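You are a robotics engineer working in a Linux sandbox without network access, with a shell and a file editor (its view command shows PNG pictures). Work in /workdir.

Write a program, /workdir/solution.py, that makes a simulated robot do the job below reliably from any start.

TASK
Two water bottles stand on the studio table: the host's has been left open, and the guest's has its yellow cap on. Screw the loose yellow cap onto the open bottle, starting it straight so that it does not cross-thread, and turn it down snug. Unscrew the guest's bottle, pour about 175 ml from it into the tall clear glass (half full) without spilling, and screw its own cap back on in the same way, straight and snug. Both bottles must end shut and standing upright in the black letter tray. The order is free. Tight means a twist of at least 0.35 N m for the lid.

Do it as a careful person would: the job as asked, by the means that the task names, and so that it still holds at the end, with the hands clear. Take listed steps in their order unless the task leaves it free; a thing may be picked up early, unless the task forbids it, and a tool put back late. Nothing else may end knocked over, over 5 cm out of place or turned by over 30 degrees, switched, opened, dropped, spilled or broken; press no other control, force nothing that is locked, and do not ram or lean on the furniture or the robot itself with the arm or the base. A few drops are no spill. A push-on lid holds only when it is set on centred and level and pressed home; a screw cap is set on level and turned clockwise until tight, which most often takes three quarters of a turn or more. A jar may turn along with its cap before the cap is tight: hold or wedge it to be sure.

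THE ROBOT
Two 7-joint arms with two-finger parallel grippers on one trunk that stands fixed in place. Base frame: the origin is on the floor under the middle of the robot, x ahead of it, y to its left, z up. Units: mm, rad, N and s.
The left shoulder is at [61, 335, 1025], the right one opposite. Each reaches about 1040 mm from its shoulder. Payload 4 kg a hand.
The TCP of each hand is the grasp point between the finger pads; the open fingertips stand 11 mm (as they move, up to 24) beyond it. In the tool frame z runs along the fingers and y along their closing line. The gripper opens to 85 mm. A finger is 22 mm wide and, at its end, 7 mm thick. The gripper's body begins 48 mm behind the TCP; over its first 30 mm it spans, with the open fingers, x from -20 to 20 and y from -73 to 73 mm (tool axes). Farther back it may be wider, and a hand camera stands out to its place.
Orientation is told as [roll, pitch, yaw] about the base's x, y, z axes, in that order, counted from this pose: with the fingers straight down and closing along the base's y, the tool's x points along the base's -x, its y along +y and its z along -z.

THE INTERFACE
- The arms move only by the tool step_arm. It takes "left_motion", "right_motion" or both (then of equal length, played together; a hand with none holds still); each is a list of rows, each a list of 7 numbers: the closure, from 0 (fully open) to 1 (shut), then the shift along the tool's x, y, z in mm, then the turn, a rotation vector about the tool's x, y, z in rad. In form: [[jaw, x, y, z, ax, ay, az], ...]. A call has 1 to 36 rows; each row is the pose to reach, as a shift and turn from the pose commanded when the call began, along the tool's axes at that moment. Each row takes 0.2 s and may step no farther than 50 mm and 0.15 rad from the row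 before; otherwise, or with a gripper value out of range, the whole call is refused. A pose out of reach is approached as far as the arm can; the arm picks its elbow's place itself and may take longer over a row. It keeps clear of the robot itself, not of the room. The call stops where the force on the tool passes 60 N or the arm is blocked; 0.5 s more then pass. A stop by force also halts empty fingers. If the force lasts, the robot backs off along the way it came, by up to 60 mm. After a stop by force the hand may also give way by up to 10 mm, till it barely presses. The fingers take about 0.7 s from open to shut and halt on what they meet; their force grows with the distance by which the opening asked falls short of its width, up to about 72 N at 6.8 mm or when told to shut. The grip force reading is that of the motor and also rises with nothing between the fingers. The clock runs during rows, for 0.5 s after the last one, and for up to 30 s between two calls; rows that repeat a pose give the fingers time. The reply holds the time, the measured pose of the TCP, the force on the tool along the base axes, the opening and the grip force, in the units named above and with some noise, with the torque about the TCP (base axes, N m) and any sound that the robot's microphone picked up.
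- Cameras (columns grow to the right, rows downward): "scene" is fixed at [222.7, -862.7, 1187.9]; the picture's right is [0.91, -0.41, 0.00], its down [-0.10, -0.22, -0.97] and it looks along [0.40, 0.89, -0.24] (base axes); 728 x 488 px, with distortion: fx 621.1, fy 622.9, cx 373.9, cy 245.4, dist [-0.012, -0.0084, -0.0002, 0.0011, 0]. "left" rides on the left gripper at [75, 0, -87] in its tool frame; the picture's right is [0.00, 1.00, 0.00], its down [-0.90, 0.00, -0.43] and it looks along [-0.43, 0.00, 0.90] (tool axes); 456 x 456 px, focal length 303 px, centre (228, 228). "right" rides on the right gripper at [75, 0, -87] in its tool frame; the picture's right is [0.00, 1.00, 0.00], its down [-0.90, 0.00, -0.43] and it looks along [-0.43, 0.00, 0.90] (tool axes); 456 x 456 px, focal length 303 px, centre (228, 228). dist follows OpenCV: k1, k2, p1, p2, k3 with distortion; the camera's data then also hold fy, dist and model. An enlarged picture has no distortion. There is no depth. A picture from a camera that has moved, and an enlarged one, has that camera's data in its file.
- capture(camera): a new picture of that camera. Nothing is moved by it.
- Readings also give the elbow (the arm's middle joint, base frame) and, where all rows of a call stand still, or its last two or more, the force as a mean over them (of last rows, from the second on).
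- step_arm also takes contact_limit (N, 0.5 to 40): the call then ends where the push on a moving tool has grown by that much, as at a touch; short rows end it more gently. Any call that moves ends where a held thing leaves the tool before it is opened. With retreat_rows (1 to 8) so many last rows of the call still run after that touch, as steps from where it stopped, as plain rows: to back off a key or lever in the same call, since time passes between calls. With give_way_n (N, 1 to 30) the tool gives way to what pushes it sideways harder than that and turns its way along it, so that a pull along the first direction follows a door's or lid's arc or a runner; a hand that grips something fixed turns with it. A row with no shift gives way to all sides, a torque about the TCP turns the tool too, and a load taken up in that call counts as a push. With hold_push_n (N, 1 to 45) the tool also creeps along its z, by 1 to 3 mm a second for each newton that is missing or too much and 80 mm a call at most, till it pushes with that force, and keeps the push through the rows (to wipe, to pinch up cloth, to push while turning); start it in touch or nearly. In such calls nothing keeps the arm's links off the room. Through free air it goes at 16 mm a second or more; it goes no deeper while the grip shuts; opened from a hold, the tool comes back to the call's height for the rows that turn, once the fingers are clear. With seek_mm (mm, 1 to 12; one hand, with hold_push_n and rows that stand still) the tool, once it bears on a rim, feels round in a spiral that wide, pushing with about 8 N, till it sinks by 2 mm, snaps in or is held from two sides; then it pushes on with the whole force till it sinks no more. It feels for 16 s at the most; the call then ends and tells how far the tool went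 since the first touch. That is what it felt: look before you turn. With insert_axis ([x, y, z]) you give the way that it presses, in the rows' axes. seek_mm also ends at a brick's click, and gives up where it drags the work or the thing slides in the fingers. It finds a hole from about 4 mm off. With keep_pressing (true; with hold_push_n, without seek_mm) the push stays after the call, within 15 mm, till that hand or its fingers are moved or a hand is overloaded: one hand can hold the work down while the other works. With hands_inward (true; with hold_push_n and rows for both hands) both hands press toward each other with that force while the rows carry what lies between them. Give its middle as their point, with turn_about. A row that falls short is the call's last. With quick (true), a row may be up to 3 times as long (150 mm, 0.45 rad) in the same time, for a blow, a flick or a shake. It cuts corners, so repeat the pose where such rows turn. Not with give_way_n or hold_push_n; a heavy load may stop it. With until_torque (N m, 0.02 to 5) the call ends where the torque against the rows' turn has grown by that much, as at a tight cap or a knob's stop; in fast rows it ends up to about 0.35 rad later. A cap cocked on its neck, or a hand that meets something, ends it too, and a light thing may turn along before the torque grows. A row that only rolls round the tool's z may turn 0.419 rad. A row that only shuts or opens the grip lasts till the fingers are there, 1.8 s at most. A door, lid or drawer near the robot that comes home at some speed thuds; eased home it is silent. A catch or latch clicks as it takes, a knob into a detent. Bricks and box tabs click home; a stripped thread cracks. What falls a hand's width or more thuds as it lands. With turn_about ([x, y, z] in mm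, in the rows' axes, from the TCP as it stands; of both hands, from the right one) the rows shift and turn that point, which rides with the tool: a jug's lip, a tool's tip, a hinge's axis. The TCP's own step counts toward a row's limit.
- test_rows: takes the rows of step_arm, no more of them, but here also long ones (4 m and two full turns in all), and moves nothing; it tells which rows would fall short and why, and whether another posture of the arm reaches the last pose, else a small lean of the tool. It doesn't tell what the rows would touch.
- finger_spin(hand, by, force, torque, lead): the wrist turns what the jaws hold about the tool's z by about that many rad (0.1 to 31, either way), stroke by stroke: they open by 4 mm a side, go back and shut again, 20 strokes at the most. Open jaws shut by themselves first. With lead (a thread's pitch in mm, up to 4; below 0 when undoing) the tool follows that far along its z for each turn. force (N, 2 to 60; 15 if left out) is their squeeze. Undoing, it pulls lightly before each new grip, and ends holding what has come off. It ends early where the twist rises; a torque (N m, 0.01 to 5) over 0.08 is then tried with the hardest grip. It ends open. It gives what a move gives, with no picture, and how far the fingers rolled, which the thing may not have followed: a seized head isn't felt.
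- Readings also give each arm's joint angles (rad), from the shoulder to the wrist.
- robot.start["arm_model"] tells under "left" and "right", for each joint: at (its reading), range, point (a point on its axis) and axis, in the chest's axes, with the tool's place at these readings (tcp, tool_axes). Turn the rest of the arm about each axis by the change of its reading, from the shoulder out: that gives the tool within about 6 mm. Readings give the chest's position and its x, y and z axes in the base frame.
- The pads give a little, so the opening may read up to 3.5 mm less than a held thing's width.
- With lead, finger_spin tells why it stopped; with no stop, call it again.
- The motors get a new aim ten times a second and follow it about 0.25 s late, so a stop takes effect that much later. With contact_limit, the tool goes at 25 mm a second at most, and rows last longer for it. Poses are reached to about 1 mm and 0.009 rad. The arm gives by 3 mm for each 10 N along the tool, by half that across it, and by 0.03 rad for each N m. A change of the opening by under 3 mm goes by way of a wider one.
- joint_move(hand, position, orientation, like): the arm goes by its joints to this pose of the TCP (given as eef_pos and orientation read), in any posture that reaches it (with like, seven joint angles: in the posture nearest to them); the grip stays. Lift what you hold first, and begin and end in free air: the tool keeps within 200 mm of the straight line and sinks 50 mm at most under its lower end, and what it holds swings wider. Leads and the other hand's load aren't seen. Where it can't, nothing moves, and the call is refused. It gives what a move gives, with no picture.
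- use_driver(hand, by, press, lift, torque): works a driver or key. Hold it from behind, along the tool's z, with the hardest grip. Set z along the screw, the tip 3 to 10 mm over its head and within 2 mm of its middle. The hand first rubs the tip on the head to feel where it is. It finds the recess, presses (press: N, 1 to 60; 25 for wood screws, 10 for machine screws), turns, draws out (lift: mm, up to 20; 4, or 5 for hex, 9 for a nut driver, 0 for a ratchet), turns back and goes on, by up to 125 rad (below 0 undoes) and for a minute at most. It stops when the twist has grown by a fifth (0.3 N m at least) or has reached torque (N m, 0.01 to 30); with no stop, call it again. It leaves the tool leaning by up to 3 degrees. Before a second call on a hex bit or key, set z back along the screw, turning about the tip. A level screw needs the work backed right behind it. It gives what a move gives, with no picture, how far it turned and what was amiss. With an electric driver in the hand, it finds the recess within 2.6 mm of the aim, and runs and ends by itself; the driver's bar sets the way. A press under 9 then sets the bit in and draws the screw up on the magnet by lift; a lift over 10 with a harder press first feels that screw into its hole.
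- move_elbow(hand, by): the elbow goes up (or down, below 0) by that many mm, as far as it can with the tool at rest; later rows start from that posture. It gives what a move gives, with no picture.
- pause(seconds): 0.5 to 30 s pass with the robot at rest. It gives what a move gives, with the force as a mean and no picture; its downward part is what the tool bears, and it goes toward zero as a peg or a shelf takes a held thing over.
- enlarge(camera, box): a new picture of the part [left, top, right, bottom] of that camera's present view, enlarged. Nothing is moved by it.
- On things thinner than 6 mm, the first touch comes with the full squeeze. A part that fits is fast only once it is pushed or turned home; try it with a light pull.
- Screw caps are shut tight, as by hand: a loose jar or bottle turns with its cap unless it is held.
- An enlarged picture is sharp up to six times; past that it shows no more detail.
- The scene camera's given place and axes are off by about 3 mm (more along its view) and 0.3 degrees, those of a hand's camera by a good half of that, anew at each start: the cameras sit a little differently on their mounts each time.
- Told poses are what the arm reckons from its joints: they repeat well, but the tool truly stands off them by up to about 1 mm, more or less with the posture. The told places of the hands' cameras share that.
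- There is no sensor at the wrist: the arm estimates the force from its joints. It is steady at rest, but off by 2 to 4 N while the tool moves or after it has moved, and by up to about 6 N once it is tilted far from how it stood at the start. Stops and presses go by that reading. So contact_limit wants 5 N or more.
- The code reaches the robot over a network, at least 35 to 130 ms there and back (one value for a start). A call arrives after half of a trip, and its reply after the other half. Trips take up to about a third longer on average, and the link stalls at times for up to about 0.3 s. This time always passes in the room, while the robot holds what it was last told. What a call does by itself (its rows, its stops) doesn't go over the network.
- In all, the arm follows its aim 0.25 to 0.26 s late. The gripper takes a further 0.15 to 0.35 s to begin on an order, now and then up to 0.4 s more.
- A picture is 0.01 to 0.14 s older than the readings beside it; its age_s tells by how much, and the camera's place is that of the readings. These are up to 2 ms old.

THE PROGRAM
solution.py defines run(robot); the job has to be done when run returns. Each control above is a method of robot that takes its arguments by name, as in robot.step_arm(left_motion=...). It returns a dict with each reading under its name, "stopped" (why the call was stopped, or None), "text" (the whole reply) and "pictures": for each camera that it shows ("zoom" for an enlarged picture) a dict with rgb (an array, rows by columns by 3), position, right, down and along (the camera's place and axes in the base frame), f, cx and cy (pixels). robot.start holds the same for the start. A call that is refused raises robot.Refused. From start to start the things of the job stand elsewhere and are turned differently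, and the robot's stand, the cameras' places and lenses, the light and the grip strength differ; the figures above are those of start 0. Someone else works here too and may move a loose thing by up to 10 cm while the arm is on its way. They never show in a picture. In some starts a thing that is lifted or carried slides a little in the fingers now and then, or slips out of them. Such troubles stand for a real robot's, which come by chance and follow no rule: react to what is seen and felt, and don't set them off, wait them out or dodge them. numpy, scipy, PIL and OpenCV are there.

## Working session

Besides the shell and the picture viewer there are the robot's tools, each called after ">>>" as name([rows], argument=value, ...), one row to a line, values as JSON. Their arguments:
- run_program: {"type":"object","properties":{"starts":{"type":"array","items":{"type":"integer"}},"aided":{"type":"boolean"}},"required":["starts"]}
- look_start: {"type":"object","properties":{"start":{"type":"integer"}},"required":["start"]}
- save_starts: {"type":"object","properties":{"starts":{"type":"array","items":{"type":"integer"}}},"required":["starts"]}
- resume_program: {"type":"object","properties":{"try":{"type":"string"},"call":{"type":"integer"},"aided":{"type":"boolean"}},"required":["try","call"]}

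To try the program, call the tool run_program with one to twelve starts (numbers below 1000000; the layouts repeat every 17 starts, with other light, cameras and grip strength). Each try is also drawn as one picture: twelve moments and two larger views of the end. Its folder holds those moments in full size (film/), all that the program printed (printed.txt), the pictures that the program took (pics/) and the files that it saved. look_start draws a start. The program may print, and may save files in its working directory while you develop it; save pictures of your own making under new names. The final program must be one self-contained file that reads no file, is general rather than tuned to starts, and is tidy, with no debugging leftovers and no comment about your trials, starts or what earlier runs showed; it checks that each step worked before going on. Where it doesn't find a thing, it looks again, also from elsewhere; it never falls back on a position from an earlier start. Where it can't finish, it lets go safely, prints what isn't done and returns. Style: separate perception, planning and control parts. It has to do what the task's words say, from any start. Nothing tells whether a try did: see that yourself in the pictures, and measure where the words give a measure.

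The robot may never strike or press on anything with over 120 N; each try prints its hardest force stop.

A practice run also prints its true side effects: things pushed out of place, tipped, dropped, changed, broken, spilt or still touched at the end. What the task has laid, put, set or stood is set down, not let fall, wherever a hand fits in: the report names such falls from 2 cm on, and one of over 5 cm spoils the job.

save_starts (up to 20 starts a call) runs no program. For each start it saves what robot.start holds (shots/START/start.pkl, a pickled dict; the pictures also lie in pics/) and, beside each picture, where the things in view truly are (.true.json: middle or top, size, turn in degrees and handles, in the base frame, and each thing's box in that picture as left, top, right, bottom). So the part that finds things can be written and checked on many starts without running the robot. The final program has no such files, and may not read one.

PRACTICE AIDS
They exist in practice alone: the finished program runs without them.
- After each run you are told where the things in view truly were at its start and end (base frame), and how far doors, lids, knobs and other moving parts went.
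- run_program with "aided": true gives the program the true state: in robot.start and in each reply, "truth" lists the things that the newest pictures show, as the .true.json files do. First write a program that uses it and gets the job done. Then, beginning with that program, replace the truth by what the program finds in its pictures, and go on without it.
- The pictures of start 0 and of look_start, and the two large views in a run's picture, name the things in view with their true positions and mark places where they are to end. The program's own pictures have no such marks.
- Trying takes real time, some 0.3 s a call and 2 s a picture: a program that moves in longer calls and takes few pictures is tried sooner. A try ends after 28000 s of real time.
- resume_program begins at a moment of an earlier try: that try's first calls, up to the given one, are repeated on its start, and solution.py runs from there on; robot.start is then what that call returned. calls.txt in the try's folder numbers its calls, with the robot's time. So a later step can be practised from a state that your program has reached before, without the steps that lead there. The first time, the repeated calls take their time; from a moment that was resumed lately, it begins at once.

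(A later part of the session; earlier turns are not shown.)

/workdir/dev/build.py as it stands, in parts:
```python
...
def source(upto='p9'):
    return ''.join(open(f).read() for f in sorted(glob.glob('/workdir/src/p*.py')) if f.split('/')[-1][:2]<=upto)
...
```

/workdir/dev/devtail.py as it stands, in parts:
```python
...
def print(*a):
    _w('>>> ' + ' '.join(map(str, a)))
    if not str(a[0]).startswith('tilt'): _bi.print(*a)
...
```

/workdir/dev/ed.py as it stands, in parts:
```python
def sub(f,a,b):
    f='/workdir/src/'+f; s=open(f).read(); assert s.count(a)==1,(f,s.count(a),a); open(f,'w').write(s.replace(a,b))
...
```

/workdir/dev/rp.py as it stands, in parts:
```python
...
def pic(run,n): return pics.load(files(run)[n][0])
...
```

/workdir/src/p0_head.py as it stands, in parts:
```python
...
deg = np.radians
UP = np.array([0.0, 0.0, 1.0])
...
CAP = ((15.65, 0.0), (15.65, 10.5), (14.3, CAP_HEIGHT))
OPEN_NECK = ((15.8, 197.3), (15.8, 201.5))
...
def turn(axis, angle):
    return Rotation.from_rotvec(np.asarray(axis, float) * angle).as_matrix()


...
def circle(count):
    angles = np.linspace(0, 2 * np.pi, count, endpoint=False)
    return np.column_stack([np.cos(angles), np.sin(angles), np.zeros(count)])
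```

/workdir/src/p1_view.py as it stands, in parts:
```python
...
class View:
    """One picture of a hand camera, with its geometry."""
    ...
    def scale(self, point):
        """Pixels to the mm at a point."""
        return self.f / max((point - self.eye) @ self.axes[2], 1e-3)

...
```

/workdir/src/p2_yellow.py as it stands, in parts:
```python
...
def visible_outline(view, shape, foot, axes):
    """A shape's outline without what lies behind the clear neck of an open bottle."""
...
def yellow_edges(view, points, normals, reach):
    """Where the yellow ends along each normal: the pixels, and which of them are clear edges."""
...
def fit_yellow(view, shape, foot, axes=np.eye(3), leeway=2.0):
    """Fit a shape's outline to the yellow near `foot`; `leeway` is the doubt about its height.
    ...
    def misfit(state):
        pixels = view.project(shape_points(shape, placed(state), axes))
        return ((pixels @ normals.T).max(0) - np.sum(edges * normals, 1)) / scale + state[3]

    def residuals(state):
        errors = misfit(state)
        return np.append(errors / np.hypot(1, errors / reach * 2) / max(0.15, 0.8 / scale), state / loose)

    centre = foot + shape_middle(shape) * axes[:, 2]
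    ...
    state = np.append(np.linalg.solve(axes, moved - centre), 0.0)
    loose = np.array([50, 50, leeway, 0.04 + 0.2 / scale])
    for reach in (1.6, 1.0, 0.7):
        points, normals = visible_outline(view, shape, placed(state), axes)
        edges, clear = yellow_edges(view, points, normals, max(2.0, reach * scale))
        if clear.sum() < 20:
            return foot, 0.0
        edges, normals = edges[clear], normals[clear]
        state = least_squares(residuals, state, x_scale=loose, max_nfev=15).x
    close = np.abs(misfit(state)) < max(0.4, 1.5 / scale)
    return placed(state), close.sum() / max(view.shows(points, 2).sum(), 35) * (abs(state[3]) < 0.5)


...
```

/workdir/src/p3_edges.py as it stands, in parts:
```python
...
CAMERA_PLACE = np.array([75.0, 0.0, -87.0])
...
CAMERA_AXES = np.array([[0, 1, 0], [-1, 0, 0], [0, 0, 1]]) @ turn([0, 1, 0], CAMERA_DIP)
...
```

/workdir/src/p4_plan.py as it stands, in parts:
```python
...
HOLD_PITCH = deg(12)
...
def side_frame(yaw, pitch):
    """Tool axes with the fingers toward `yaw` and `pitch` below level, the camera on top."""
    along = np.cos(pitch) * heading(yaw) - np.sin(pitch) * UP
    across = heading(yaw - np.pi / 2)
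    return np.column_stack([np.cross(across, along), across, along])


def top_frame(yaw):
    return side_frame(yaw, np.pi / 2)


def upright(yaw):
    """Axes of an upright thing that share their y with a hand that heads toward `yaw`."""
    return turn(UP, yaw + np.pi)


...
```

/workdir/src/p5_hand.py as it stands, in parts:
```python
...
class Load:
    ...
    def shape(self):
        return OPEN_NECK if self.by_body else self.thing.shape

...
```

```bash
cd /workdir && cat dev/t_lev5.py; cat dev/rp.py; cat dev/lg.sh; cat dev/devtail.py; cat dev/build.py; ls runs | tail -20; grep -h "tilt" runs/014*/log.txt runs/013*/log.txt | head -60
```

```text
import rp,build,glob,pics,sys,re; exec(build.source('p4'))
np.set_printoptions(precision=2,suppress=True,linewidth=190)
def curve(before,view,glass):
    heights = np.arange(GLASS_FLOOR - 5, GLASS_HEIGHT - 30, 0.5)
    away, score = np.arctan2(*(glass - view.eye)[1::-1]), 1.0
    for side in (away, away + np.pi):
        arc = np.array([heading(side + angle) for angle in np.linspace(-1.1, 1.1, 130)])
        pixels = view.project(glass + GLASS_BORE * arc + heights[:, None, None] * UP)
        new, old = (level_lines(np.log(seen.sample(seen.rgb, pixels) + 20)) for seen in (view, before))
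        score = score * np.sqrt(gaussian_filter1d(np.maximum(new - old, 0).mean(1), 1.5))
    return heights,score
for run in sys.argv[1:]:
    F=rp.files(run); ns=[n for n,(f,w) in F.items() if w.endswith('fill_glass/close/enlarged')]
    L=open(f'/workdir/runs/{run}/log.txt').read()
    T=re.findall(r'>>> tilt ([\d.]+)',L); ns=ns[-len(T)-1:]
    g=[float(x) for x in re.findall(r'TRUE tall glass \[([^\]]*)\]',L)[-1].split(',')]; g[2]=750
    e=View(rp.pic(run,ns[0])); g=locate_glass(e,np.array(g),15); print(run)
    for n,t in zip(ns[1:],T):
        h,s=curve(e,View(rp.pic(run,n)),g); s[h<20]=0
        pk=[i for i in np.argsort(-s) if s[i]==s[max(0,i-8):i+9].max()][:3]
        mt=''
        if n+1 in F and 'sight_load' in F[n+1][1]:
            R=np.linalg.solve(CAMERA_AXES,View(rp.pic(run,n+1)).axes).T; mt=f'{np.degrees(np.arcsin(abs(R[2,1]))/1):.1f}'
            ax=R@(side_frame(0,HOLD_PITCH).T@UP); mt=f'{np.degrees(np.arccos(ax[2])):.1f}'
        print('  ',t,mt,f'model {level_at(deg(float(t))):.1f}',[(h[i],round(s[i],2)) for i in pk])
"""pictures of a run by the call number of log.txt"""
import glob,re,sys,pics
def files(run):
    run=run if '/' in run else '/workdir/runs/'+run
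    calls=[l.split() for l in open(run+'/log.txt') if re.match(r'\d+ \S+ (capture|enlarge)$',l.strip())]
    fs=[f for f in sorted(glob.glob(run+'/pics/*.png'),key=lambda f:int(f.split('/')[-1].split('_')[0])) if not f.split('/')[-1].startswith('000')]
    return {int(c[0]):(f,c[1]) for c,f in zip(calls,fs)}
def pic(run,n): return pics.load(files(run)[n][0])
if __name__=='__main__':
    from mont import mont
    out=[]
    for a in sys.argv[3:]:
        if ':' in a: run,a=a.split(':')
        out+=[files(run)[int(n)][0] for n in a.split(',')]
    mont(out,int(sys.argv[1]),int(sys.argv[2]))
#!/bin/bash
# lg.sh run from to : compact log between call numbers
awk -v a=$2 -v b=$3 '/^[0-9]+ /{n=$1} n>=a&&n<=b' /workdir/runs/$1/log.txt | grep -v '^ *File\|^    [a-z~]\|^ *[~^]\| enlarge$\| capture$' | sed -E 's/^([0-9]+) [^ ]*\/([^ \/]+\/[^ \/]+) /\1 \2 /; s/step_arm //; s/stopped in row ([0-9]+) \([a-z]+ hand\): /r\1 /; s/^      /   /' | { [ -n "$4" ] && cat || sed -E 's/ q\[[^]]*\]//'; } | cut -c1-190


# ======== DEV LOGGING (not part of the final program) ========
import time as _time, sys as _sys, traceback as _tb, builtins as _bi
_log = open('log.txt', 'w'); _T0 = _time.time(); _N = [0]
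def _w(s): _log.write(s + '\n'); _log.flush()
def print(*a):
    _w('>>> ' + ' '.join(map(str, a)))
    if not str(a[0]).startswith('tilt'): _bi.print(*a)
def _f(v, n=1): return '[' + ' '.join(f'{x:.{n}f}' for x in np.ravel(v)) + ']'
def _who():
    return '/'.join(f.name for f in _tb.extract_stack()[:-2] if f.name not in ('run', 'call', 'play', 'follow', 'wrapped', '<module>', '<lambda>', 'places') and 'solution' in f.filename)[-60:]
class _Spy:
    def __init__(s, r): s._r = r; s.start = r.start; s.Refused = r.Refused; s.T = {}
    def __getattr__(s, name):
        def wrapped(**k):
            _N[0] += 1; t = _time.time()
            try: r = getattr(s._r, name)(**k)
            except s.Refused as e: _w(f'{_N[0]} {_who()} {name} REFUSED {e} {str(k)[:200]}'); raise
            o = f'{_N[0]} {_who()} {name}'
            if 'time' in r:
                h = k.get('hand') or ('left' if 'left_motion' in k else 'right' if 'right_motion' in k else None)
                for h in ([h] if h else ['left', 'right']):
                    o += f" {h[0].upper()} p{_f(r[h+'_eef_pos'])} F{_f(r[h+'_ft_force'],0)} Mz{r[h+'_moment'][2]:.2f} w{r[h+'_grip_width']} g{r[h+'_grip_force']:.0f}"
                    if name != 'pause': o += f" q{_f(r[h+'_joint angles'])}"
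                o += f" t{r['time']:.0f}/{_time.time()-_T0:.0f}"
                if r['stopped']: o += ' STOP ' + r['stopped'][:150]
                ex = {a: b for a, b in r.items() if 'joints allow' not in a and not a.startswith(('left_', 'right_', 'chest', 'stopped')) and a not in ('text', 'time', 'truth', 'pictures')}
                if ex: o += f' EXTRA {ex}'
            _w(o)
            for t in r.get('truth', []):
                if t['name'] in ('water bottle', 'lid', 'tall glass', 'letter tray'):
                    key = (t['name'], tuple(t['centre']), t['tilt'])
                    if key not in s.T: s.T[key] = 1; _w(f"      TRUE {t['name']} {t['centre']} tilt {t['tilt']} yaw {t['yaw']}")
            return r
        return wrapped
def _trace(name, fmt):
    f = globals()[name]
    def wrapped(*a, **k):
        r = f(*a, **k); _w(f'      {name} ' + fmt(r, *a)); return r
    globals()[name] = wrapped
_trace("fit_yellow", lambda r, v, sh, foot, *a: f"{len(sh)} {_f(r[0])} d{_f(r[0]-foot)} sup {r[1]:.2f}")
_trace('glass_candidates', lambda r, *a: ' '.join(f'{s:.2f}{_f(p[:2],0)}' for s, p in r[:3]))
_trace('locate_tray', lambda r, *a: f'{_f(r.centre)} {np.degrees(r.yaw):.1f}' if r else 'None')
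_trace('cheapest', lambda r, o, what: f'{what}: {r}'.replace('\n', ''))
np.set_printoptions(precision=2, suppress=True, linewidth=200)
_run = run
def run(robot):
    try: _run(_Spy(robot))
    except Exception: _w(_tb.format_exc()); _bi.print(_tb.format_exc()[-400:])
    _w(f'END wall {_time.time()-_T0:.0f}')
import glob,sys
def source(upto='p9'):
    return ''.join(open(f).read() for f in sorted(glob.glob('/workdir/src/p*.py')) if f.split('/')[-1][:2]<=upto)
if __name__=='__main__':
    s=source()
    if 'final' not in sys.argv: s+=open('/workdir/dev/devtail.py').read()
    open('/workdir/solution.py','w').write(s); compile(s,'s','exec'); print(len(s.splitlines()),'lines')
009_start8
009_start9
010_start1
010_start3
011_start1
011_start3
012_start1
012_start2
012_start3
013_start2
013_start3
013_start4
013_start5
013_start6
014_start13
014_start3
014_start5
014_start6
014_start7
014_start8
      TRUE water bottle [533.0, -377.0, 856.0] tilt 0 yaw 102.0
      TRUE letter tray [520.0, -100.0, 782.0] tilt 0 yaw 0.0
      TRUE water bottle [612.0, 142.0, 856.0] tilt 0 yaw 81.0
      TRUE tall glass [474.0, 277.0, 825.0] tilt 0 yaw 75.0
      TRUE lid [612.0, 142.0, 960.0] tilt 0 yaw 81.0
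      TRUE lid [450.0, -370.0, 756.0] tilt 0 yaw -90.0
      TRUE water bottle [534.0, -377.0, 857.0] tilt 0 yaw 103.0
      TRUE water bottle [533.0, -377.0, 857.0] tilt 0 yaw 103.0
      TRUE water bottle [533.0, -377.0, 891.0] tilt 0 yaw 103.0
      TRUE water bottle [533.0, -378.0, 891.0] tilt 0 yaw 103.0
      TRUE water bottle [570.0, -200.0, 891.0] tilt 0 yaw 113.0
      TRUE water bottle [570.0, -201.0, 891.0] tilt 0 yaw 113.0
      TRUE water bottle [570.0, -199.0, 885.0] tilt 1 yaw 113.0
      TRUE water bottle [569.0, -200.0, 868.0] tilt 0 yaw 113.0
      TRUE water bottle [570.0, -201.0, 861.0] tilt 0 yaw 113.0
      TRUE water bottle [570.0, -201.0, 860.0] tilt 0 yaw 113.0
      TRUE lid [450.0, -370.0, 757.0] tilt 0 yaw -90.0
      TRUE lid [450.0, -370.0, 772.0] tilt 0 yaw -90.0
      TRUE lid [451.0, -370.0, 1080.0] tilt 0 yaw -90.0
      TRUE lid [571.0, -202.0, 1080.0] tilt 0 yaw 94.0
      TRUE water bottle [571.0, -201.0, 860.0] tilt 0 yaw 114.0
      TRUE lid [571.0, -202.0, 1032.0] tilt 0 yaw 94.0
      TRUE lid [571.0, -201.0, 1032.0] tilt 0 yaw 94.0
      TRUE lid [572.0, -201.0, 988.0] tilt 0 yaw 94.0
      TRUE lid [572.0, -202.0, 977.0] tilt 0 yaw 94.0
      TRUE lid [572.0, -202.0, 973.0] tilt 0 yaw 94.0
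      TRUE lid [573.0, -202.0, 973.0] tilt 0 yaw 94.0
      TRUE water bottle [571.0, -202.0, 860.0] tilt 0 yaw 114.0
      TRUE water bottle [571.0, -201.0, 861.0] tilt 0 yaw 116.0
      TRUE lid [572.0, -202.0, 967.0] tilt 0 yaw 94.0
      TRUE lid [572.0, -201.0, 964.0] tilt 0 yaw -141.0
      TRUE lid [571.0, -202.0, 964.0] tilt 0 yaw -176.0
      TRUE water bottle [571.0, -202.0, 861.0] tilt 0 yaw 115.0
      TRUE lid [571.0, -201.0, 964.0] tilt 0 yaw -177.0
      TRUE water bottle [611.0, 143.0, 892.0] tilt 0 yaw 80.0
      TRUE lid [611.0, 142.0, 995.0] tilt 0 yaw 80.0
      TRUE water bottle [612.0, 143.0, 943.0] tilt 0 yaw 80.0
      TRUE lid [612.0, 142.0, 1046.0] tilt 0 yaw 80.0
      TRUE water bottle [520.0, -50.0, 943.0] tilt 0 yaw 80.0
      TRUE lid [520.0, -51.0, 1047.0] tilt 0 yaw 80.0
      TRUE water bottle [522.0, -51.0, 886.0] tilt 1 yaw 80.0
      TRUE lid [521.0, -51.0, 989.0] tilt 1 yaw 80.0
      TRUE water bottle [520.0, -51.0, 869.0] tilt 0 yaw 80.0
      TRUE lid [520.0, -51.0, 972.0] tilt 0 yaw 80.0
      TRUE water bottle [521.0, -51.0, 861.0] tilt 0 yaw 80.0
      TRUE lid [521.0, -51.0, 964.0] tilt 0 yaw 80.0
      TRUE water bottle [521.0, -50.0, 860.0] tilt 0 yaw 80.0
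      TRUE lid [521.0, -50.0, 964.0] tilt 0 yaw 80.0
      TRUE lid [522.0, -50.0, 964.0] tilt 0 yaw 80.0
      TRUE water bottle [522.0, -50.0, 860.0] tilt 0 yaw 80.0
      TRUE water bottle [522.0, -49.0, 860.0] tilt 0 yaw 85.0
      TRUE lid [522.0, -49.0, 964.0] tilt 0 yaw 103.0
      TRUE water bottle [522.0, -49.0, 861.0] tilt 0 yaw 84.0
      TRUE lid [523.0, -50.0, 969.0] tilt 0 yaw 19.0
      TRUE water bottle [521.0, -50.0, 861.0] tilt 0 yaw 84.0
      TRUE lid [522.0, -50.0, 983.0] tilt 0 yaw 19.0
      TRUE lid [522.0, -49.0, 1081.0] tilt 0 yaw 19.0
      TRUE water bottle [521.0, -49.0, 860.0] tilt 0 yaw 84.0
      TRUE lid [522.0, -50.0, 1081.0] tilt 0 yaw 19.0
      TRUE lid [529.0, -242.0, 1093.0] tilt 69 yaw -42.0
```

```bash
cd /workdir && grep -H ">>> tilt" runs/01[2-4]*/log.txt | sed 's/runs\///; s/\/log.txt:>>>//' ; cd dev; python3 t_lev5.py 014_start3 014_start5 014_start6 014_start7 014_start8 014_start13 013_start2 013_start3 013_start4 013_start5 013_start6 2>&1 | tail -60
```

```text
012_start1 tilt 63.0 level 13.0
012_start1 tilt 66.0 level 13.0
012_start1 tilt 69.0 level 13.0
012_start1 tilt 72.0 level 19.0
012_start1 tilt 75.0 level 114.5
013_start3 tilt 64.0 level 14.0
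013_start3 tilt 67.0 level 40.5
013_start3 tilt 70.0 level 55.5
013_start3 tilt 71.8 level 52.5
013_start3 tilt 73.9 level 58.5
013_start3 tilt 75.5 level 57.5
013_start3 tilt 77.2 level 58.5
013_start3 tilt 78.8 level 61.5
013_start3 tilt 80.2 level 81.5
013_start4 tilt 64.0 level 13.0
013_start4 tilt 67.0 level 33.5
013_start4 tilt 70.0 level 32.5
013_start4 tilt 73.0 level 36.0
013_start4 tilt 76.0 level 44.5
013_start4 tilt 78.7 level 42.0
013_start4 tilt 81.7 level 58.0
013_start4 tilt 83.3 level 72.0
013_start4 tilt 83.8 level 79.0
013_start5 tilt 64.0 level 118.0
014_start13 tilt 77.5 expected 37.9 level 40.0
014_start13 tilt 81.3 expected 61.9 level 60.0
014_start13 tilt 83.6 expected 77.9 level 78.0
014_start3 tilt 77.5 expected 37.9 level 37.5
014_start3 tilt 81.7 expected 61.9 level 67.5
014_start3 tilt 83.0 expected 77.9 level 79.5
014_start5 tilt 77.5 expected 37.9 level 37.0
014_start5 tilt 81.8 expected 61.9 level 64.0
014_start5 tilt 83.5 expected 77.9 level 60.0
014_start5 tilt 85.4 expected 77.9 level 92.0
014_start6 tilt 77.5 expected 37.9 level 36.5
014_start6 tilt 81.9 expected 61.9 level 62.0
014_start6 tilt 83.8 expected 77.9 level 80.5
014_start7 tilt 77.5 expected 37.9 level 40.0
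014_start7 tilt 81.3 expected 61.9 level 60.5
014_start7 tilt 83.5 expected 77.9 level 78.5
014_start8 tilt 77.5 expected 37.9 level 39.5
014_start8 tilt 81.4 expected 61.9 level 62.0
014_start8 tilt 83.4 expected 77.9 level 81.5
014_start3
   77.5 77.4 model 37.7 [(np.float64(37.0), np.float32(0.29)), (np.float64(79.0), np.float32(0.03)), (np.float64(21.5), np.float32(0.02))]
   81.7 82.2 model 62.1 [(np.float64(67.0), np.float32(0.35)), (np.float64(45.5), np.float32(0.03)), (np.float64(81.0), np.float32(0.03))]
   83.0  model 72.5 [(np.float64(79.5), np.float32(0.3)), (np.float64(108.0), np.float32(0.04)), (np.float64(44.0), np.float32(0.04))]
014_start5
   77.5 77.3 model 37.7 [(np.float64(38.5), np.float32(0.32)), (np.float64(30.5), np.float32(0.25)), (np.float64(20.0), np.float32(0.05))]
   81.8 82.0 model 62.7 [(np.float64(65.5), np.float32(0.45)), (np.float64(30.5), np.float32(0.09)), (np.float64(46.5), np.float32(0.07))]
   83.5 83.5 model 76.8 [(np.float64(62.0), np.float32(0.19)), (np.float64(43.0), np.float32(0.14)), (np.float64(79.0), np.float32(0.13))]
   85.4  model 94.3 [(np.float64(93.0), np.float32(0.35)), (np.float64(59.5), np.float32(0.19)), (np.float64(31.5), np.float32(0.12))]
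014_start6
   77.5 77.3 model 37.7 [(np.float64(36.5), np.float32(0.39)), (np.float64(48.5), np.float32(0.08)), (np.float64(29.0), np.float32(0.08))]
   81.9 81.7 model 63.4 [(np.float64(62.0), np.float32(0.47)), (np.float64(40.0), np.float32(0.07)), (np.float64(31.5), np.float32(0.06))]
   83.8  model 79.3 [(np.float64(81.0), np.float32(0.41)), (np.float64(40.0), np.float32(0.09)), (np.float64(95.0), np.float32(0.04))]
014_start7
   77.5 77.7 model 37.7 [(np.float64(39.5), np.float32(0.3)), (np.float64(20.0), np.float32(0.12)), (np.float64(77.5), np.float32(0.05))]
   81.3 81.5 model 59.4 [(np.float64(60.5), np.float32(0.23)), (np.float64(39.0), np.float32(0.17)), (np.float64(20.0), np.float32(0.09))]
   83.5  model 76.8 [(np.float64(78.0), np.float32(0.33)), (np.float64(39.0), np.float32(0.22)), (np.float64(58.0), np.float32(0.14))]
014_start8
   77.5 77.6 model 37.7 [(np.float64(39.5), np.float32(0.36)), (np.float64(34.0), np.float32(0.28)), (np.float64(66.5), np.float32(0.03))]
   81.4 81.4 model 60.1 [(np.float64(62.0), np.float32(0.46)), (np.float64(37.0), np.float32(0.18)), (np.float64(91.0), np.float32(0.04))]
   83.4  model 75.9 [(np.float64(81.5), np.float32(0.35)), (np.float64(115.5), np.float32(0.06)), (np.float64(66.5), np.float32(0.06))]
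014_start13
   77.5 77.6 model 37.7 [(np.float64(39.5), np.float32(0.32)), (np.float64(63.0), np.float32(0.06)), (np.float64(20.0), np.float32(0.04))]
   81.3 81.0 model 59.4 [(np.float64(59.5), np.float32(0.34)), (np.float64(23.0), np.float32(0.16)), (np.float64(42.5), np.float32(0.07))]
   83.6  model 77.6 [(np.float64(78.0), np.float32(0.21)), (np.float64(35.5), np.float32(0.1)), (np.float64(50.5), np.float32(0.1))]
Traceback (most recent call last):
  File "/workdir/dev/t_lev5.py", line 17, in <module>
    e=View(rp.pic(run,ns[0])); g=locate_glass(e,np.array(g),15); print(run)
                      ~~^^^
IndexError: list index out of range
```

```bash
cd /workdir/dev && grep -n ">>>" ../runs/014_start7/log.txt; awk 'NR>=295 && NR<=345' ../runs/014_start7/log.txt | cut -c1-220
```

```text
130:>>> The host's cap has slid by 6.5 mm.
185:>>> The host's bottle is shut: 268 degrees, 0.64 N m.
319:>>> Trouble: the guest's bottle is not to be seen in the left hand.
408:>>> tilt 77.5 expected 37.9 level 40.0
417:>>> tilt 81.3 expected 61.9 level 60.5
425:>>> tilt 83.5 expected 77.9 level 78.5
426:>>> The glass holds about 177 ml.
481:>>> The guest's cap has slid by 5.5 mm.
520:>>> The guest's bottle is shut: 259 degrees, 0.56 N m.
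533:>>> The job is done.
185 regrip/close_on/learn_load/sight_load/close_in_hand/enlarged enlarge
      fit_yellow 2 [-112.0 1.1 22.5] d[-0.0 1.1 -1.8] sup 0.93
186 persist/serve_guest/pour/bring_to_glass/swing/try_swing joint_move REFUSED it found no way there; nothing moved {'hand': 'right', 'position': [565.9000000000026, -128.75445556552683, 1100.0], 'orientation': [0.0, 1.2
187 persist/serve_guest/pour/bring_to_glass/swing/try_swing joint_move R p[529.1 -23.3 1140.0] F[-1 0 -1] Mz-0.08 w31.2 g62 q[0.6 0.4 0.0 1.1 -0.0 1.4 0.0] t318/650
      TRUE lid [533.0, -21.0, 1123.0] tilt 15 yaw -121.0
188 persist/serve_guest/pour/bring_to_glass/swing/try_swing joint_move R p[566.2 -129.0 1099.4] F[-2 -1 -0] Mz-0.10 w30.8 g61 q[-0.2 0.7 -0.0 1.4 -1.1 1.6 2.1] t325/672
      TRUE water bottle [491.0, 81.0, 860.0] tilt 0 yaw 95.0
      TRUE lid [565.0, -116.0, 1094.0] tilt 69 yaw -30.0
189 persist/serve_guest/pour/bring_to_glass/lift/carry step_arm L p[490.9 81.4 899.6] F[-4 1 -7] Mz0.08 w61.2 g64 q[-0.2 0.9 -0.1 2.2 1.3 -1.3 0.0] t326/675
      TRUE water bottle [491.0, 81.0, 891.0] tilt 0 yaw 95.0
190 g_to_glass/lift/check_load/sight_load/close_in_hand/enlarged enlarge
      TRUE water bottle [491.0, 81.0, 892.0] tilt 0 yaw 95.0
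      fit_yellow 2 [-112.0 1.1 22.7] d[-0.0 1.1 -1.7] sup 0.85
191 persist/serve_guest/pour/bring_to_glass/carry step_arm L p[491.9 81.4 1039.9] F[-4 0 -6] Mz0.27 w61.2 g64 q[-0.2 0.5 -0.2 2.2 1.4 -1.2 -0.4] t329/685
      TRUE water bottle [491.0, 82.0, 1026.0] tilt 1 yaw 95.0
      cheapest pour: ((array([461.1 , 222.7 , 925.15]), np.float64(-1.1782425642460037)), (array([429.8 , 364.01, 925.  ]), np.float64(-1.1344640137963142)))
192 persist/serve_guest/pour/bring_to_glass/fly/carry step_arm L p[461.2 222.7 1040.3] F[-4 1 -4] Mz0.31 w61.2 g64 q[-0.5 0.5 0.0 2.2 1.8 -1.4 -0.4] t332/694
      TRUE water bottle [461.0, 223.0, 1023.0] tilt 3 yaw 97.0
193 persist/serve_guest/pour/bring_to_glass/fly/carry step_arm L p[429.8 363.7 1039.2] F[-4 -0 -4] Mz0.50 w61.2 g64 q[-0.8 0.6 0.2 2.0 2.1 -1.7 -0.4] t335/702
      TRUE water bottle [429.0, 365.0, 1023.0] tilt 3 yaw 100.0
194 /bring_to_glass/check_load/sight_load/close_in_hand/enlarged enlarge
      fit_yellow 2 [-123.6 0.9 19.2] d[-11.6 0.9 -5.1] sup 0.35
      fit_yellow 2 [-122.9 -1.4 28.7] d[10.6 -1.4 -0.4] sup 0.42
      fit_yellow 2 [-155.0 -0.0 33.8] d[0.0 0.0 0.0] sup 0.00
>>> Trouble: the guest's bottle is not to be seen in the left hand.
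195 persist/recover/rest/swing/try_swing joint_move R p[319.8 -299.7 1290.2] F[0 -0 -0] Mz0.18 w30.8 g61 q[-0.7 -0.2 0.0 1.5 -0.7 1.9 1.5] t338/713
      TRUE water bottle [428.0, 364.0, 1023.0] tilt 3 yaw 100.0
      TRUE lid [324.0, -293.0, 1280.0] tilt 41 yaw -89.0
      cheapest carry the bottle across: ((array([428.57, 363.59, 925.  ]), -1.1262077869558524), (array([491.68,  81.25, 925.  ]), -1.2244777545747807))
196 persist/recover/put_back/carry_over/fly/carry step_arm L p[428.8 364.3 1039.5] F[-4 1 -6] Mz0.46 w61.2 g64 q[-0.8 0.6 0.2 2.0 2.1 -1.7 -0.4] t339/715
      TRUE water bottle [428.0, 365.0, 1023.0] tilt 3 yaw 100.0
      TRUE lid [324.0, -292.0, 1280.0] tilt 41 yaw -89.0
197 persist/recover/put_back/carry_over/fly/carry step_arm L p[490.5 80.0 1038.9] F[-4 2 -5] Mz0.20 w61.2 g64 q[-0.2 0.5 -0.1 2.2 1.5 -1.2 -0.4] t344/728
      TRUE water bottle [490.0, 81.0, 1022.0] tilt 3 yaw 95.0
198 persist/recover/put_back/feel_down/feel step_arm L p[490.8 79.9 931.3] F[-4 3 -5] Mz0.20 w61.2 g64 q[-0.2 0.8 -0.1 2.2 1.4 -1.3 -0.1] t352/749
      TRUE water bottle [490.0, 81.0, 915.0] tilt 3 yaw 95.0
199 persist/recover/put_back/feel_down/feel step_arm L p[491.7 79.4 878.3] F[-2 1 -4] Mz0.12 w61.2 g64 q[-0.2 1.0 -0.1 2.2 1.3 -1.3 0.1] t356/762 STOP stopped in row 20 (left hand): the force on the tool changed by as mu
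      TRUE water bottle [491.0, 80.0, 862.0] tilt 3 yaw 95.0
200 persist/recover/put_back/feel_down/feel step_arm L p[491.5 80.0 878.1] F[-3 1 -3] Mz0.22 w61.2 g64 q[-0.2 1.0 -0.1 2.2 1.3 -1.3 0.1] t358/767 STOP stopped in row 4 (left hand): the force on the tool changed by as muc
      TRUE water bottle [491.0, 81.0, 862.0] tilt 3 yaw 95.0
201 persist/recover/put_back/feel_down/release/set_jaw step_arm L p[491.5 80.0 878.2] F[-3 2 0] Mz0.10 w84.8 g0 q[-0.2 1.0 -0.1 2.2 1.3 -1.3 0.1] t359/774
      TRUE water bottle [493.0, 76.0, 860.0] tilt 0 yaw 95.0
202 persist/recover/put_back/withdraw/go step_arm L p[466.5 151.3 878.3] F[-3 -0 -1] Mz0.27 w84.8 g0 q[-0.4 1.0 -0.0 2.2 1.5 -1.3 0.1] t360/780
203 persist/recover/put_back/withdraw/go step_arm L p[465.5 151.3 1099.9] F[-4 -2 -0] Mz0.29 w84.8 g0 q[-0.4 0.3 -0.1 2.2 1.7 -1.4 -0.6] t362/785
204 persist/serve_guest/open_up/hold_in_tray/check_tray/wide capture
      locate_tray [537.5 55.0 750.0] -4.5
205 st/open_up/hold_in_tray/find_glass/look_into/swing/try_swing joint_move L p[436.3 399.5 1119.8] F[-2 3 0] Mz-0.10 w84.8 g0 q[-0.3 -0.3 0.0 2.0 -0.3 0.8 0.5] t371/806
206 n_tray/find_glass/look_into/measure_glass/close/settle/pause pause L p[436.3 399.5 1120.2] F[-3 2 0] Mz-0.01 w84.8 g0 R p[320.0 -299.7 1290.1] F[-1 -1 -1] Mz0.20 w30.8 g61 t372/809
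207 ld_in_tray/find_glass/look_into/measure_glass/close/enlarged enlarge
      glass_candidates 0.60[506 399] 0.14[479 448] 0.12[558 427]
      cheapest hold the bottle: -1.2217304763960306
```

```bash
cd /workdir/dev && python3 rp.py 3 420 014_start7:185,190,194 && cat t_inhand.py
```

```text
import rp,build,glob,sys,re,time; exec(build.source('p5'))
np.set_printoptions(precision=1,suppress=True,linewidth=190)
for run in sys.argv[1:]:
    F=rp.files(run); L={int(l.split()[0]):l for l in open(f'/workdir/runs/{run}/log.txt') if re.match(r'\d+ ',l)}
    out=[]
    for n,(f,w) in F.items():
        if 'sight_load' not in w or n>260: continue
        p=rp.pic(run,n); v=View(p,CAMERA_PLACE,CAMERA_AXES); R=np.linalg.solve(CAMERA_AXES,View(p).axes).T
        st=[(k,m) for k in range(n-1,0,-1) for m in re.findall(r' ([LR]) p\[([^\]]*)\] \S+ \S+ \S+ \S+ w(\S+)',L.get(k,''))]
        tcp=View(p).eye-R@CAMERA_PLACE
        m=[m for k,m in st if np.linalg.norm(np.array(m[1].split(),float)-tcp)<8][0]
        if m[0]=='R' or float(m[2])<50: continue
        Fr=side_frame(0,HOLD_PITCH); A=Fr.T@upright(0); foot=Fr.T@(-115*UP); sq=min(1,float(m[2])/63)
        s,sup=fit_yellow(v,OPEN_NECK,foot,A*[1,sq,1],12.)
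        d=(s-foot)@A
        out.append(('\n  L' if 'learn' in w else ' c')+f'{n}:{d[0]:.1f},{d[1]:.1f},{d[2]:.1f}({sup:.2f} w{m[2]})')
    print(run,*out)
```

View /tmp/m.png

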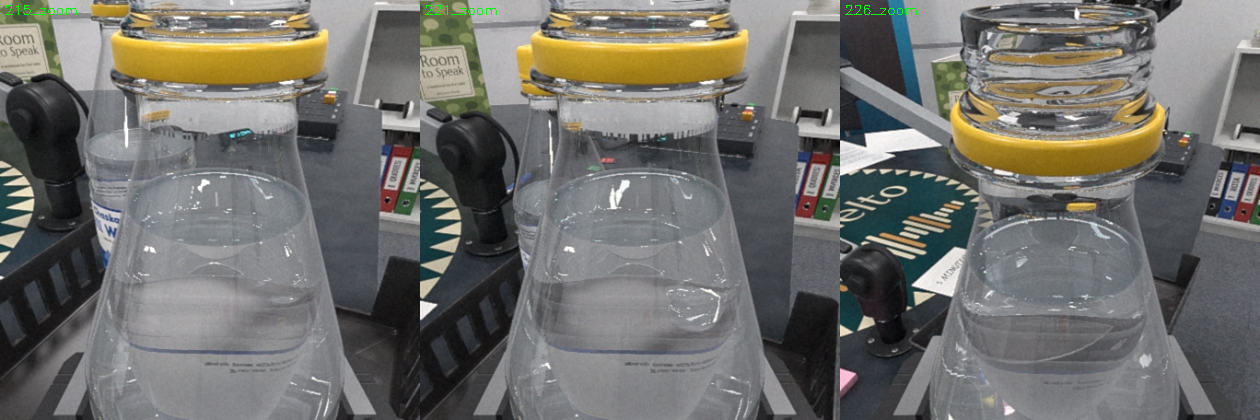

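```bash
cd /workdir/dev && cat > t_dbg.py <<'EOF'
import rp,build,sys; exec(build.source('p5'))
np.set_printoptions(precision=1,suppress=True,linewidth=190)
p=rp.pic('014_start7',194); v=View(p,CAMERA_PLACE,CAMERA_AXES)
Fr=side_frame(0,HOLD_PITCH); A=Fr.T@upright(0); foot=Fr.T@(-115*UP); sq=61.2/63
ims=[]
for lean in (-6,-3,0,3,6):
  for drop in (0,11,22):
    S=turn(A[:,1],deg(lean)); f0=S@(foot-drop*A[:,2]); A2=S@A
    s,sup=fit_yellow(v,OPEN_NECK,f0,A2*[1,sq,1],12.)
    ring=s+199.4*A2[:,2]
    print(lean,drop,(ring-(foot+199.4*A[:,2]))@A,round(sup,2))
    if drop==11 and lean in(-3,0,3):
        im=v.rgb.astype(np.uint8).copy()
        pts,_=visible_outline(v,OPEN_NECK,s,A2*[1,sq,1])
        for q in pts: cv2.circle(im,tuple(int(x) for x in q),1,(255,0,0),-1)
        ims.append(im[:im.shape[0]*2//3])
cv2.imwrite('/tmp/m.png',np.hstack(ims)[...,::-1]); print(v.rgb.shape)
EOF
python3 t_dbg.py
```

```text
-6 0 [-7.3 -7.2  0.1] 0.53
-6 11 [ -2.6   1.4 -13.9] 0.61
-6 22 [ -6.7   1.6 -15.5] 0.6
-3 0 [ 7.9  1.1 -9. ] 0.87
-3 11 [  4.    1.2 -10.5] 0.59
-3 22 [ -1.6  -1.2 -12.1] 0.32
0 0 [  8.    1.1 -10. ] 0.35
0 11 [ 7.8  1.1 -8.3] 1.0
0 22 [ -0.2   3.3 -11.2] 0.46
3 0 [ 8.1  1.1 -7.6] 0.95
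3 11 [ 8.1  1.1 -7.5] 0.95
3 22 [ 7.8  1.1 -7.6] 0.73
6 0 [ 8.2  1.1 -6.8] 0.88
6 11 [ 8.2  1.1 -6.8] 0.88
6 22 [ 1.3 -0.5 -9.3] 0.62
(456, 456, 3)
```

View /tmp/m.png

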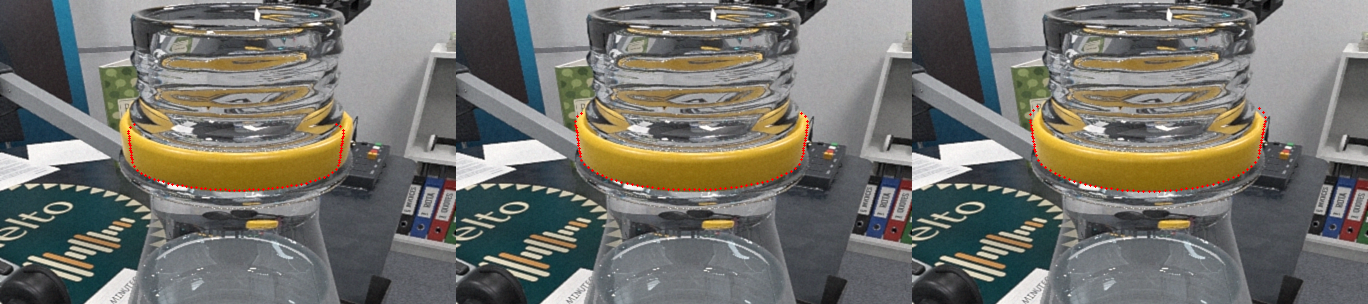

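```bash
cd /workdir/dev && for r in 014_start3 014_start5 014_start6 014_start7 014_start8 014_start13; do echo $r; awk '/sight_load/{n=$1; f=1; next} f&&/fit_yellow 3/{printf "%s:%s ", n, $NF; f=0} /^[0-9]+ /{f=0}' ../runs/$r/log.txt; echo; done
```

```text
014_start3
69:0.55 71:0.57 115:0.62 117:0.64 124:0.62 126:0.66 211:0.62 277:0.59 279:0.61 
014_start5
75:0.61 77:0.63 84:0.62 86:0.62 175:0.64 244:0.62 246:0.62 
014_start6
72:0.59 74:0.65 81:0.61 83:0.62 162:0.64 228:0.62 230:0.62 
014_start7
70:0.63 72:0.63 79:0.62 81:0.63 178:0.66 283:0.62 285:0.62 
014_start8
70:0.68 72:0.68 79:0.63 81:0.62 161:0.64 257:0.63 259:0.62 
014_start13
72:0.62 74:0.66 81:0.66 83:0.65 162:0.66 227:0.67 229:0.63 
```

```bash
cd /workdir/dev && cat > t_dbg.py <<'EOF'
import rp,build,sys; exec(build.source('p5'))
np.set_printoptions(precision=1,suppress=True,linewidth=190)
ims=[]
for run,n in (('014_start3',69),('014_start3',277),('014_start7',81)):
    p=rp.pic(run,n); v=View(p,CAMERA_PLACE,CAMERA_AXES)
    Fr=top_frame(0); A=Fr.T@upright(0); foot=Fr.T@(-26*UP)
    s,sup=fit_yellow(v,CAP,foot,A,12.)
    print(s,sup)
    im=v.rgb.astype(np.uint8).copy()
    pts,nn=visible_outline(v,CAP,s,A)
    e,clear=yellow_edges(v,pts,nn,0.7*v.scale(s))
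    d=np.sum((e-pts)*nn,1)/v.scale(s)
    for q,c,dd in zip(pts,clear,d): cv2.circle(im,tuple(int(x) for x in q),1,(255,0,0) if not c else (0,0,255) if abs(dd)>.4 else (0,255,0),-1)
    ims.append(im)
cv2.imwrite('/tmp/m.png',np.hstack(ims)[...,::-1])
EOF
python3 t_dbg.py
```

```text
[ 1.4  0.  26.2] 0.6083333333333333
[ 0. -0. 26.] 0.36666666666666664
[-0.3 -1.8 19.4] 0.625
```

View /tmp/m.png

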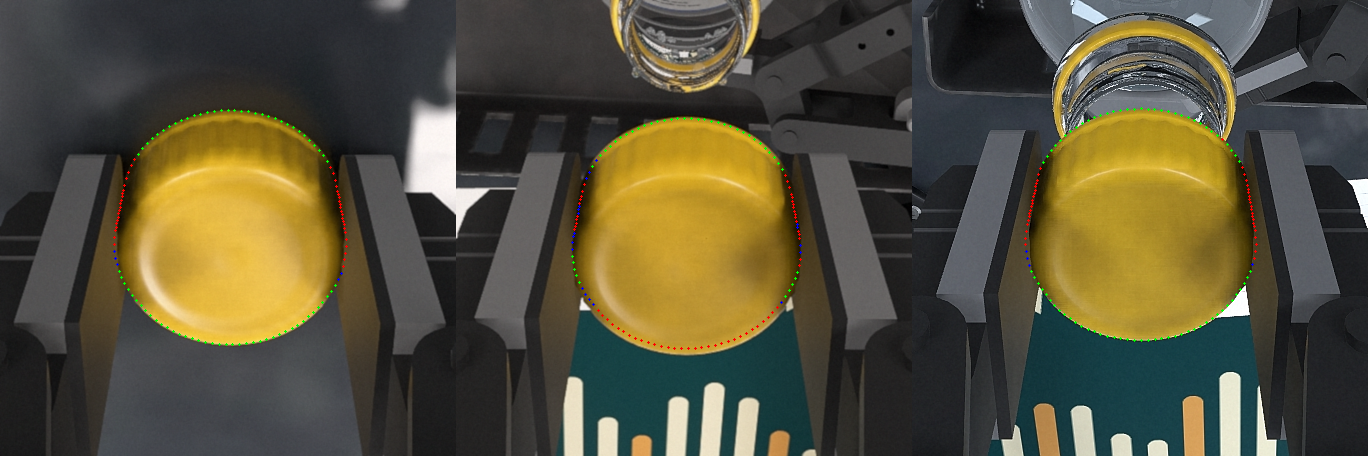

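```bash
cd /workdir/dev && grep -c "d\[-\?0.0 -\?0.0 -\?0.0\] sup [01].[1-9]" ../runs/014*/log.txt; grep -c "fit_yellow" ../runs/014*/log.txt; cat > /tmp/e1.py <<'EOF'
import sys; sys.path.insert(0,'/workdir/dev')
from ed import *
sub('/workdir/src/p2_yellow.py','''    def residuals(state):
        errors = misfit(state)
        return np.append(errors / np.hypot(1, errors / reach * 2) / max(0.15, 0.8 / scale), state / loose)
''','''    def residuals(step):
        errors = misfit(state + step)
        softened = errors / np.hypot(1, errors / reach * 2) / max(0.15, 0.8 / scale)
        return np.append(softened, (state + step) / loose)
''')
sub('/workdir/src/p2_yellow.py','''        state = least_squares(residuals, state, x_scale=loose, max_nfev=15).x
''','''        state = state + least_squares(residuals, np.zeros(4), x_scale=[2, 2, 2, 0.1], max_nfev=15).x
''')
EOF
cat ed.py; python3 /tmp/e1.py; python3 t_dbg.py
```

```text
../runs/014_start13/log.txt:6
../runs/014_start3/log.txt:6
../runs/014_start5/log.txt:5
../runs/014_start6/log.txt:7
../runs/014_start7/log.txt:6
../runs/014_start8/log.txt:6
../runs/014_start13/log.txt:52
../runs/014_start3/log.txt:59
../runs/014_start5/log.txt:55
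../runs/014_start6/log.txt:52
../runs/014_start7/log.txt:59
../runs/014_start8/log.txt:56
def sub(f,a,b):
    f='/workdir/src/'+f; s=open(f).read(); assert s.count(a)==1,(f,s.count(a),a); open(f,'w').write(s.replace(a,b))
def between(f,a,b,new):
    f='/workdir/src/'+f; s=open(f).read(); i=s.index(a); j=s.index(b,i) if b else len(s); open(f,'w').write(s[:i]+new+s[j:])
[ 1.4  0.  26.2] 0.6083333333333333
[ 0. -0. 26.] 0.36666666666666664
[-0.3 -1.8 19.4] 0.625Traceback (most recent call last):
  File "/tmp/e1.py", line 3, in <module>
    sub('/workdir/src/p2_yellow.py','''    def residuals(state):
    ~~~^^^^^^^^^^^^^^^^^^^^^^^^^^^^^^^^^^^^^^^^^^^^^^^^^^^^^^^^^
            errors = misfit(state)
            ^^^^^^^^^^^^^^^^^^^^^^
    ...<4 lines>...
            return np.append(softened, (state + step) / loose)
            ^^^^^^^^^^^^^^^^^^^^^^^^^^^^^^^^^^^^^^^^^^^^^^^^^^
    ''')
    ^^^^
  File "/workdir/dev/ed.py", line 2, in sub
    f='/workdir/src/'+f; s=open(f).read(); assert s.count(a)==1,(f,s.count(a),a); open(f,'w').write(s.replace(a,b))
                           ~~~~^^^
FileNotFoundError: [Errno 2] No such file or directory: '/workdir/src//workdir/src/p2_yellow.py'
```

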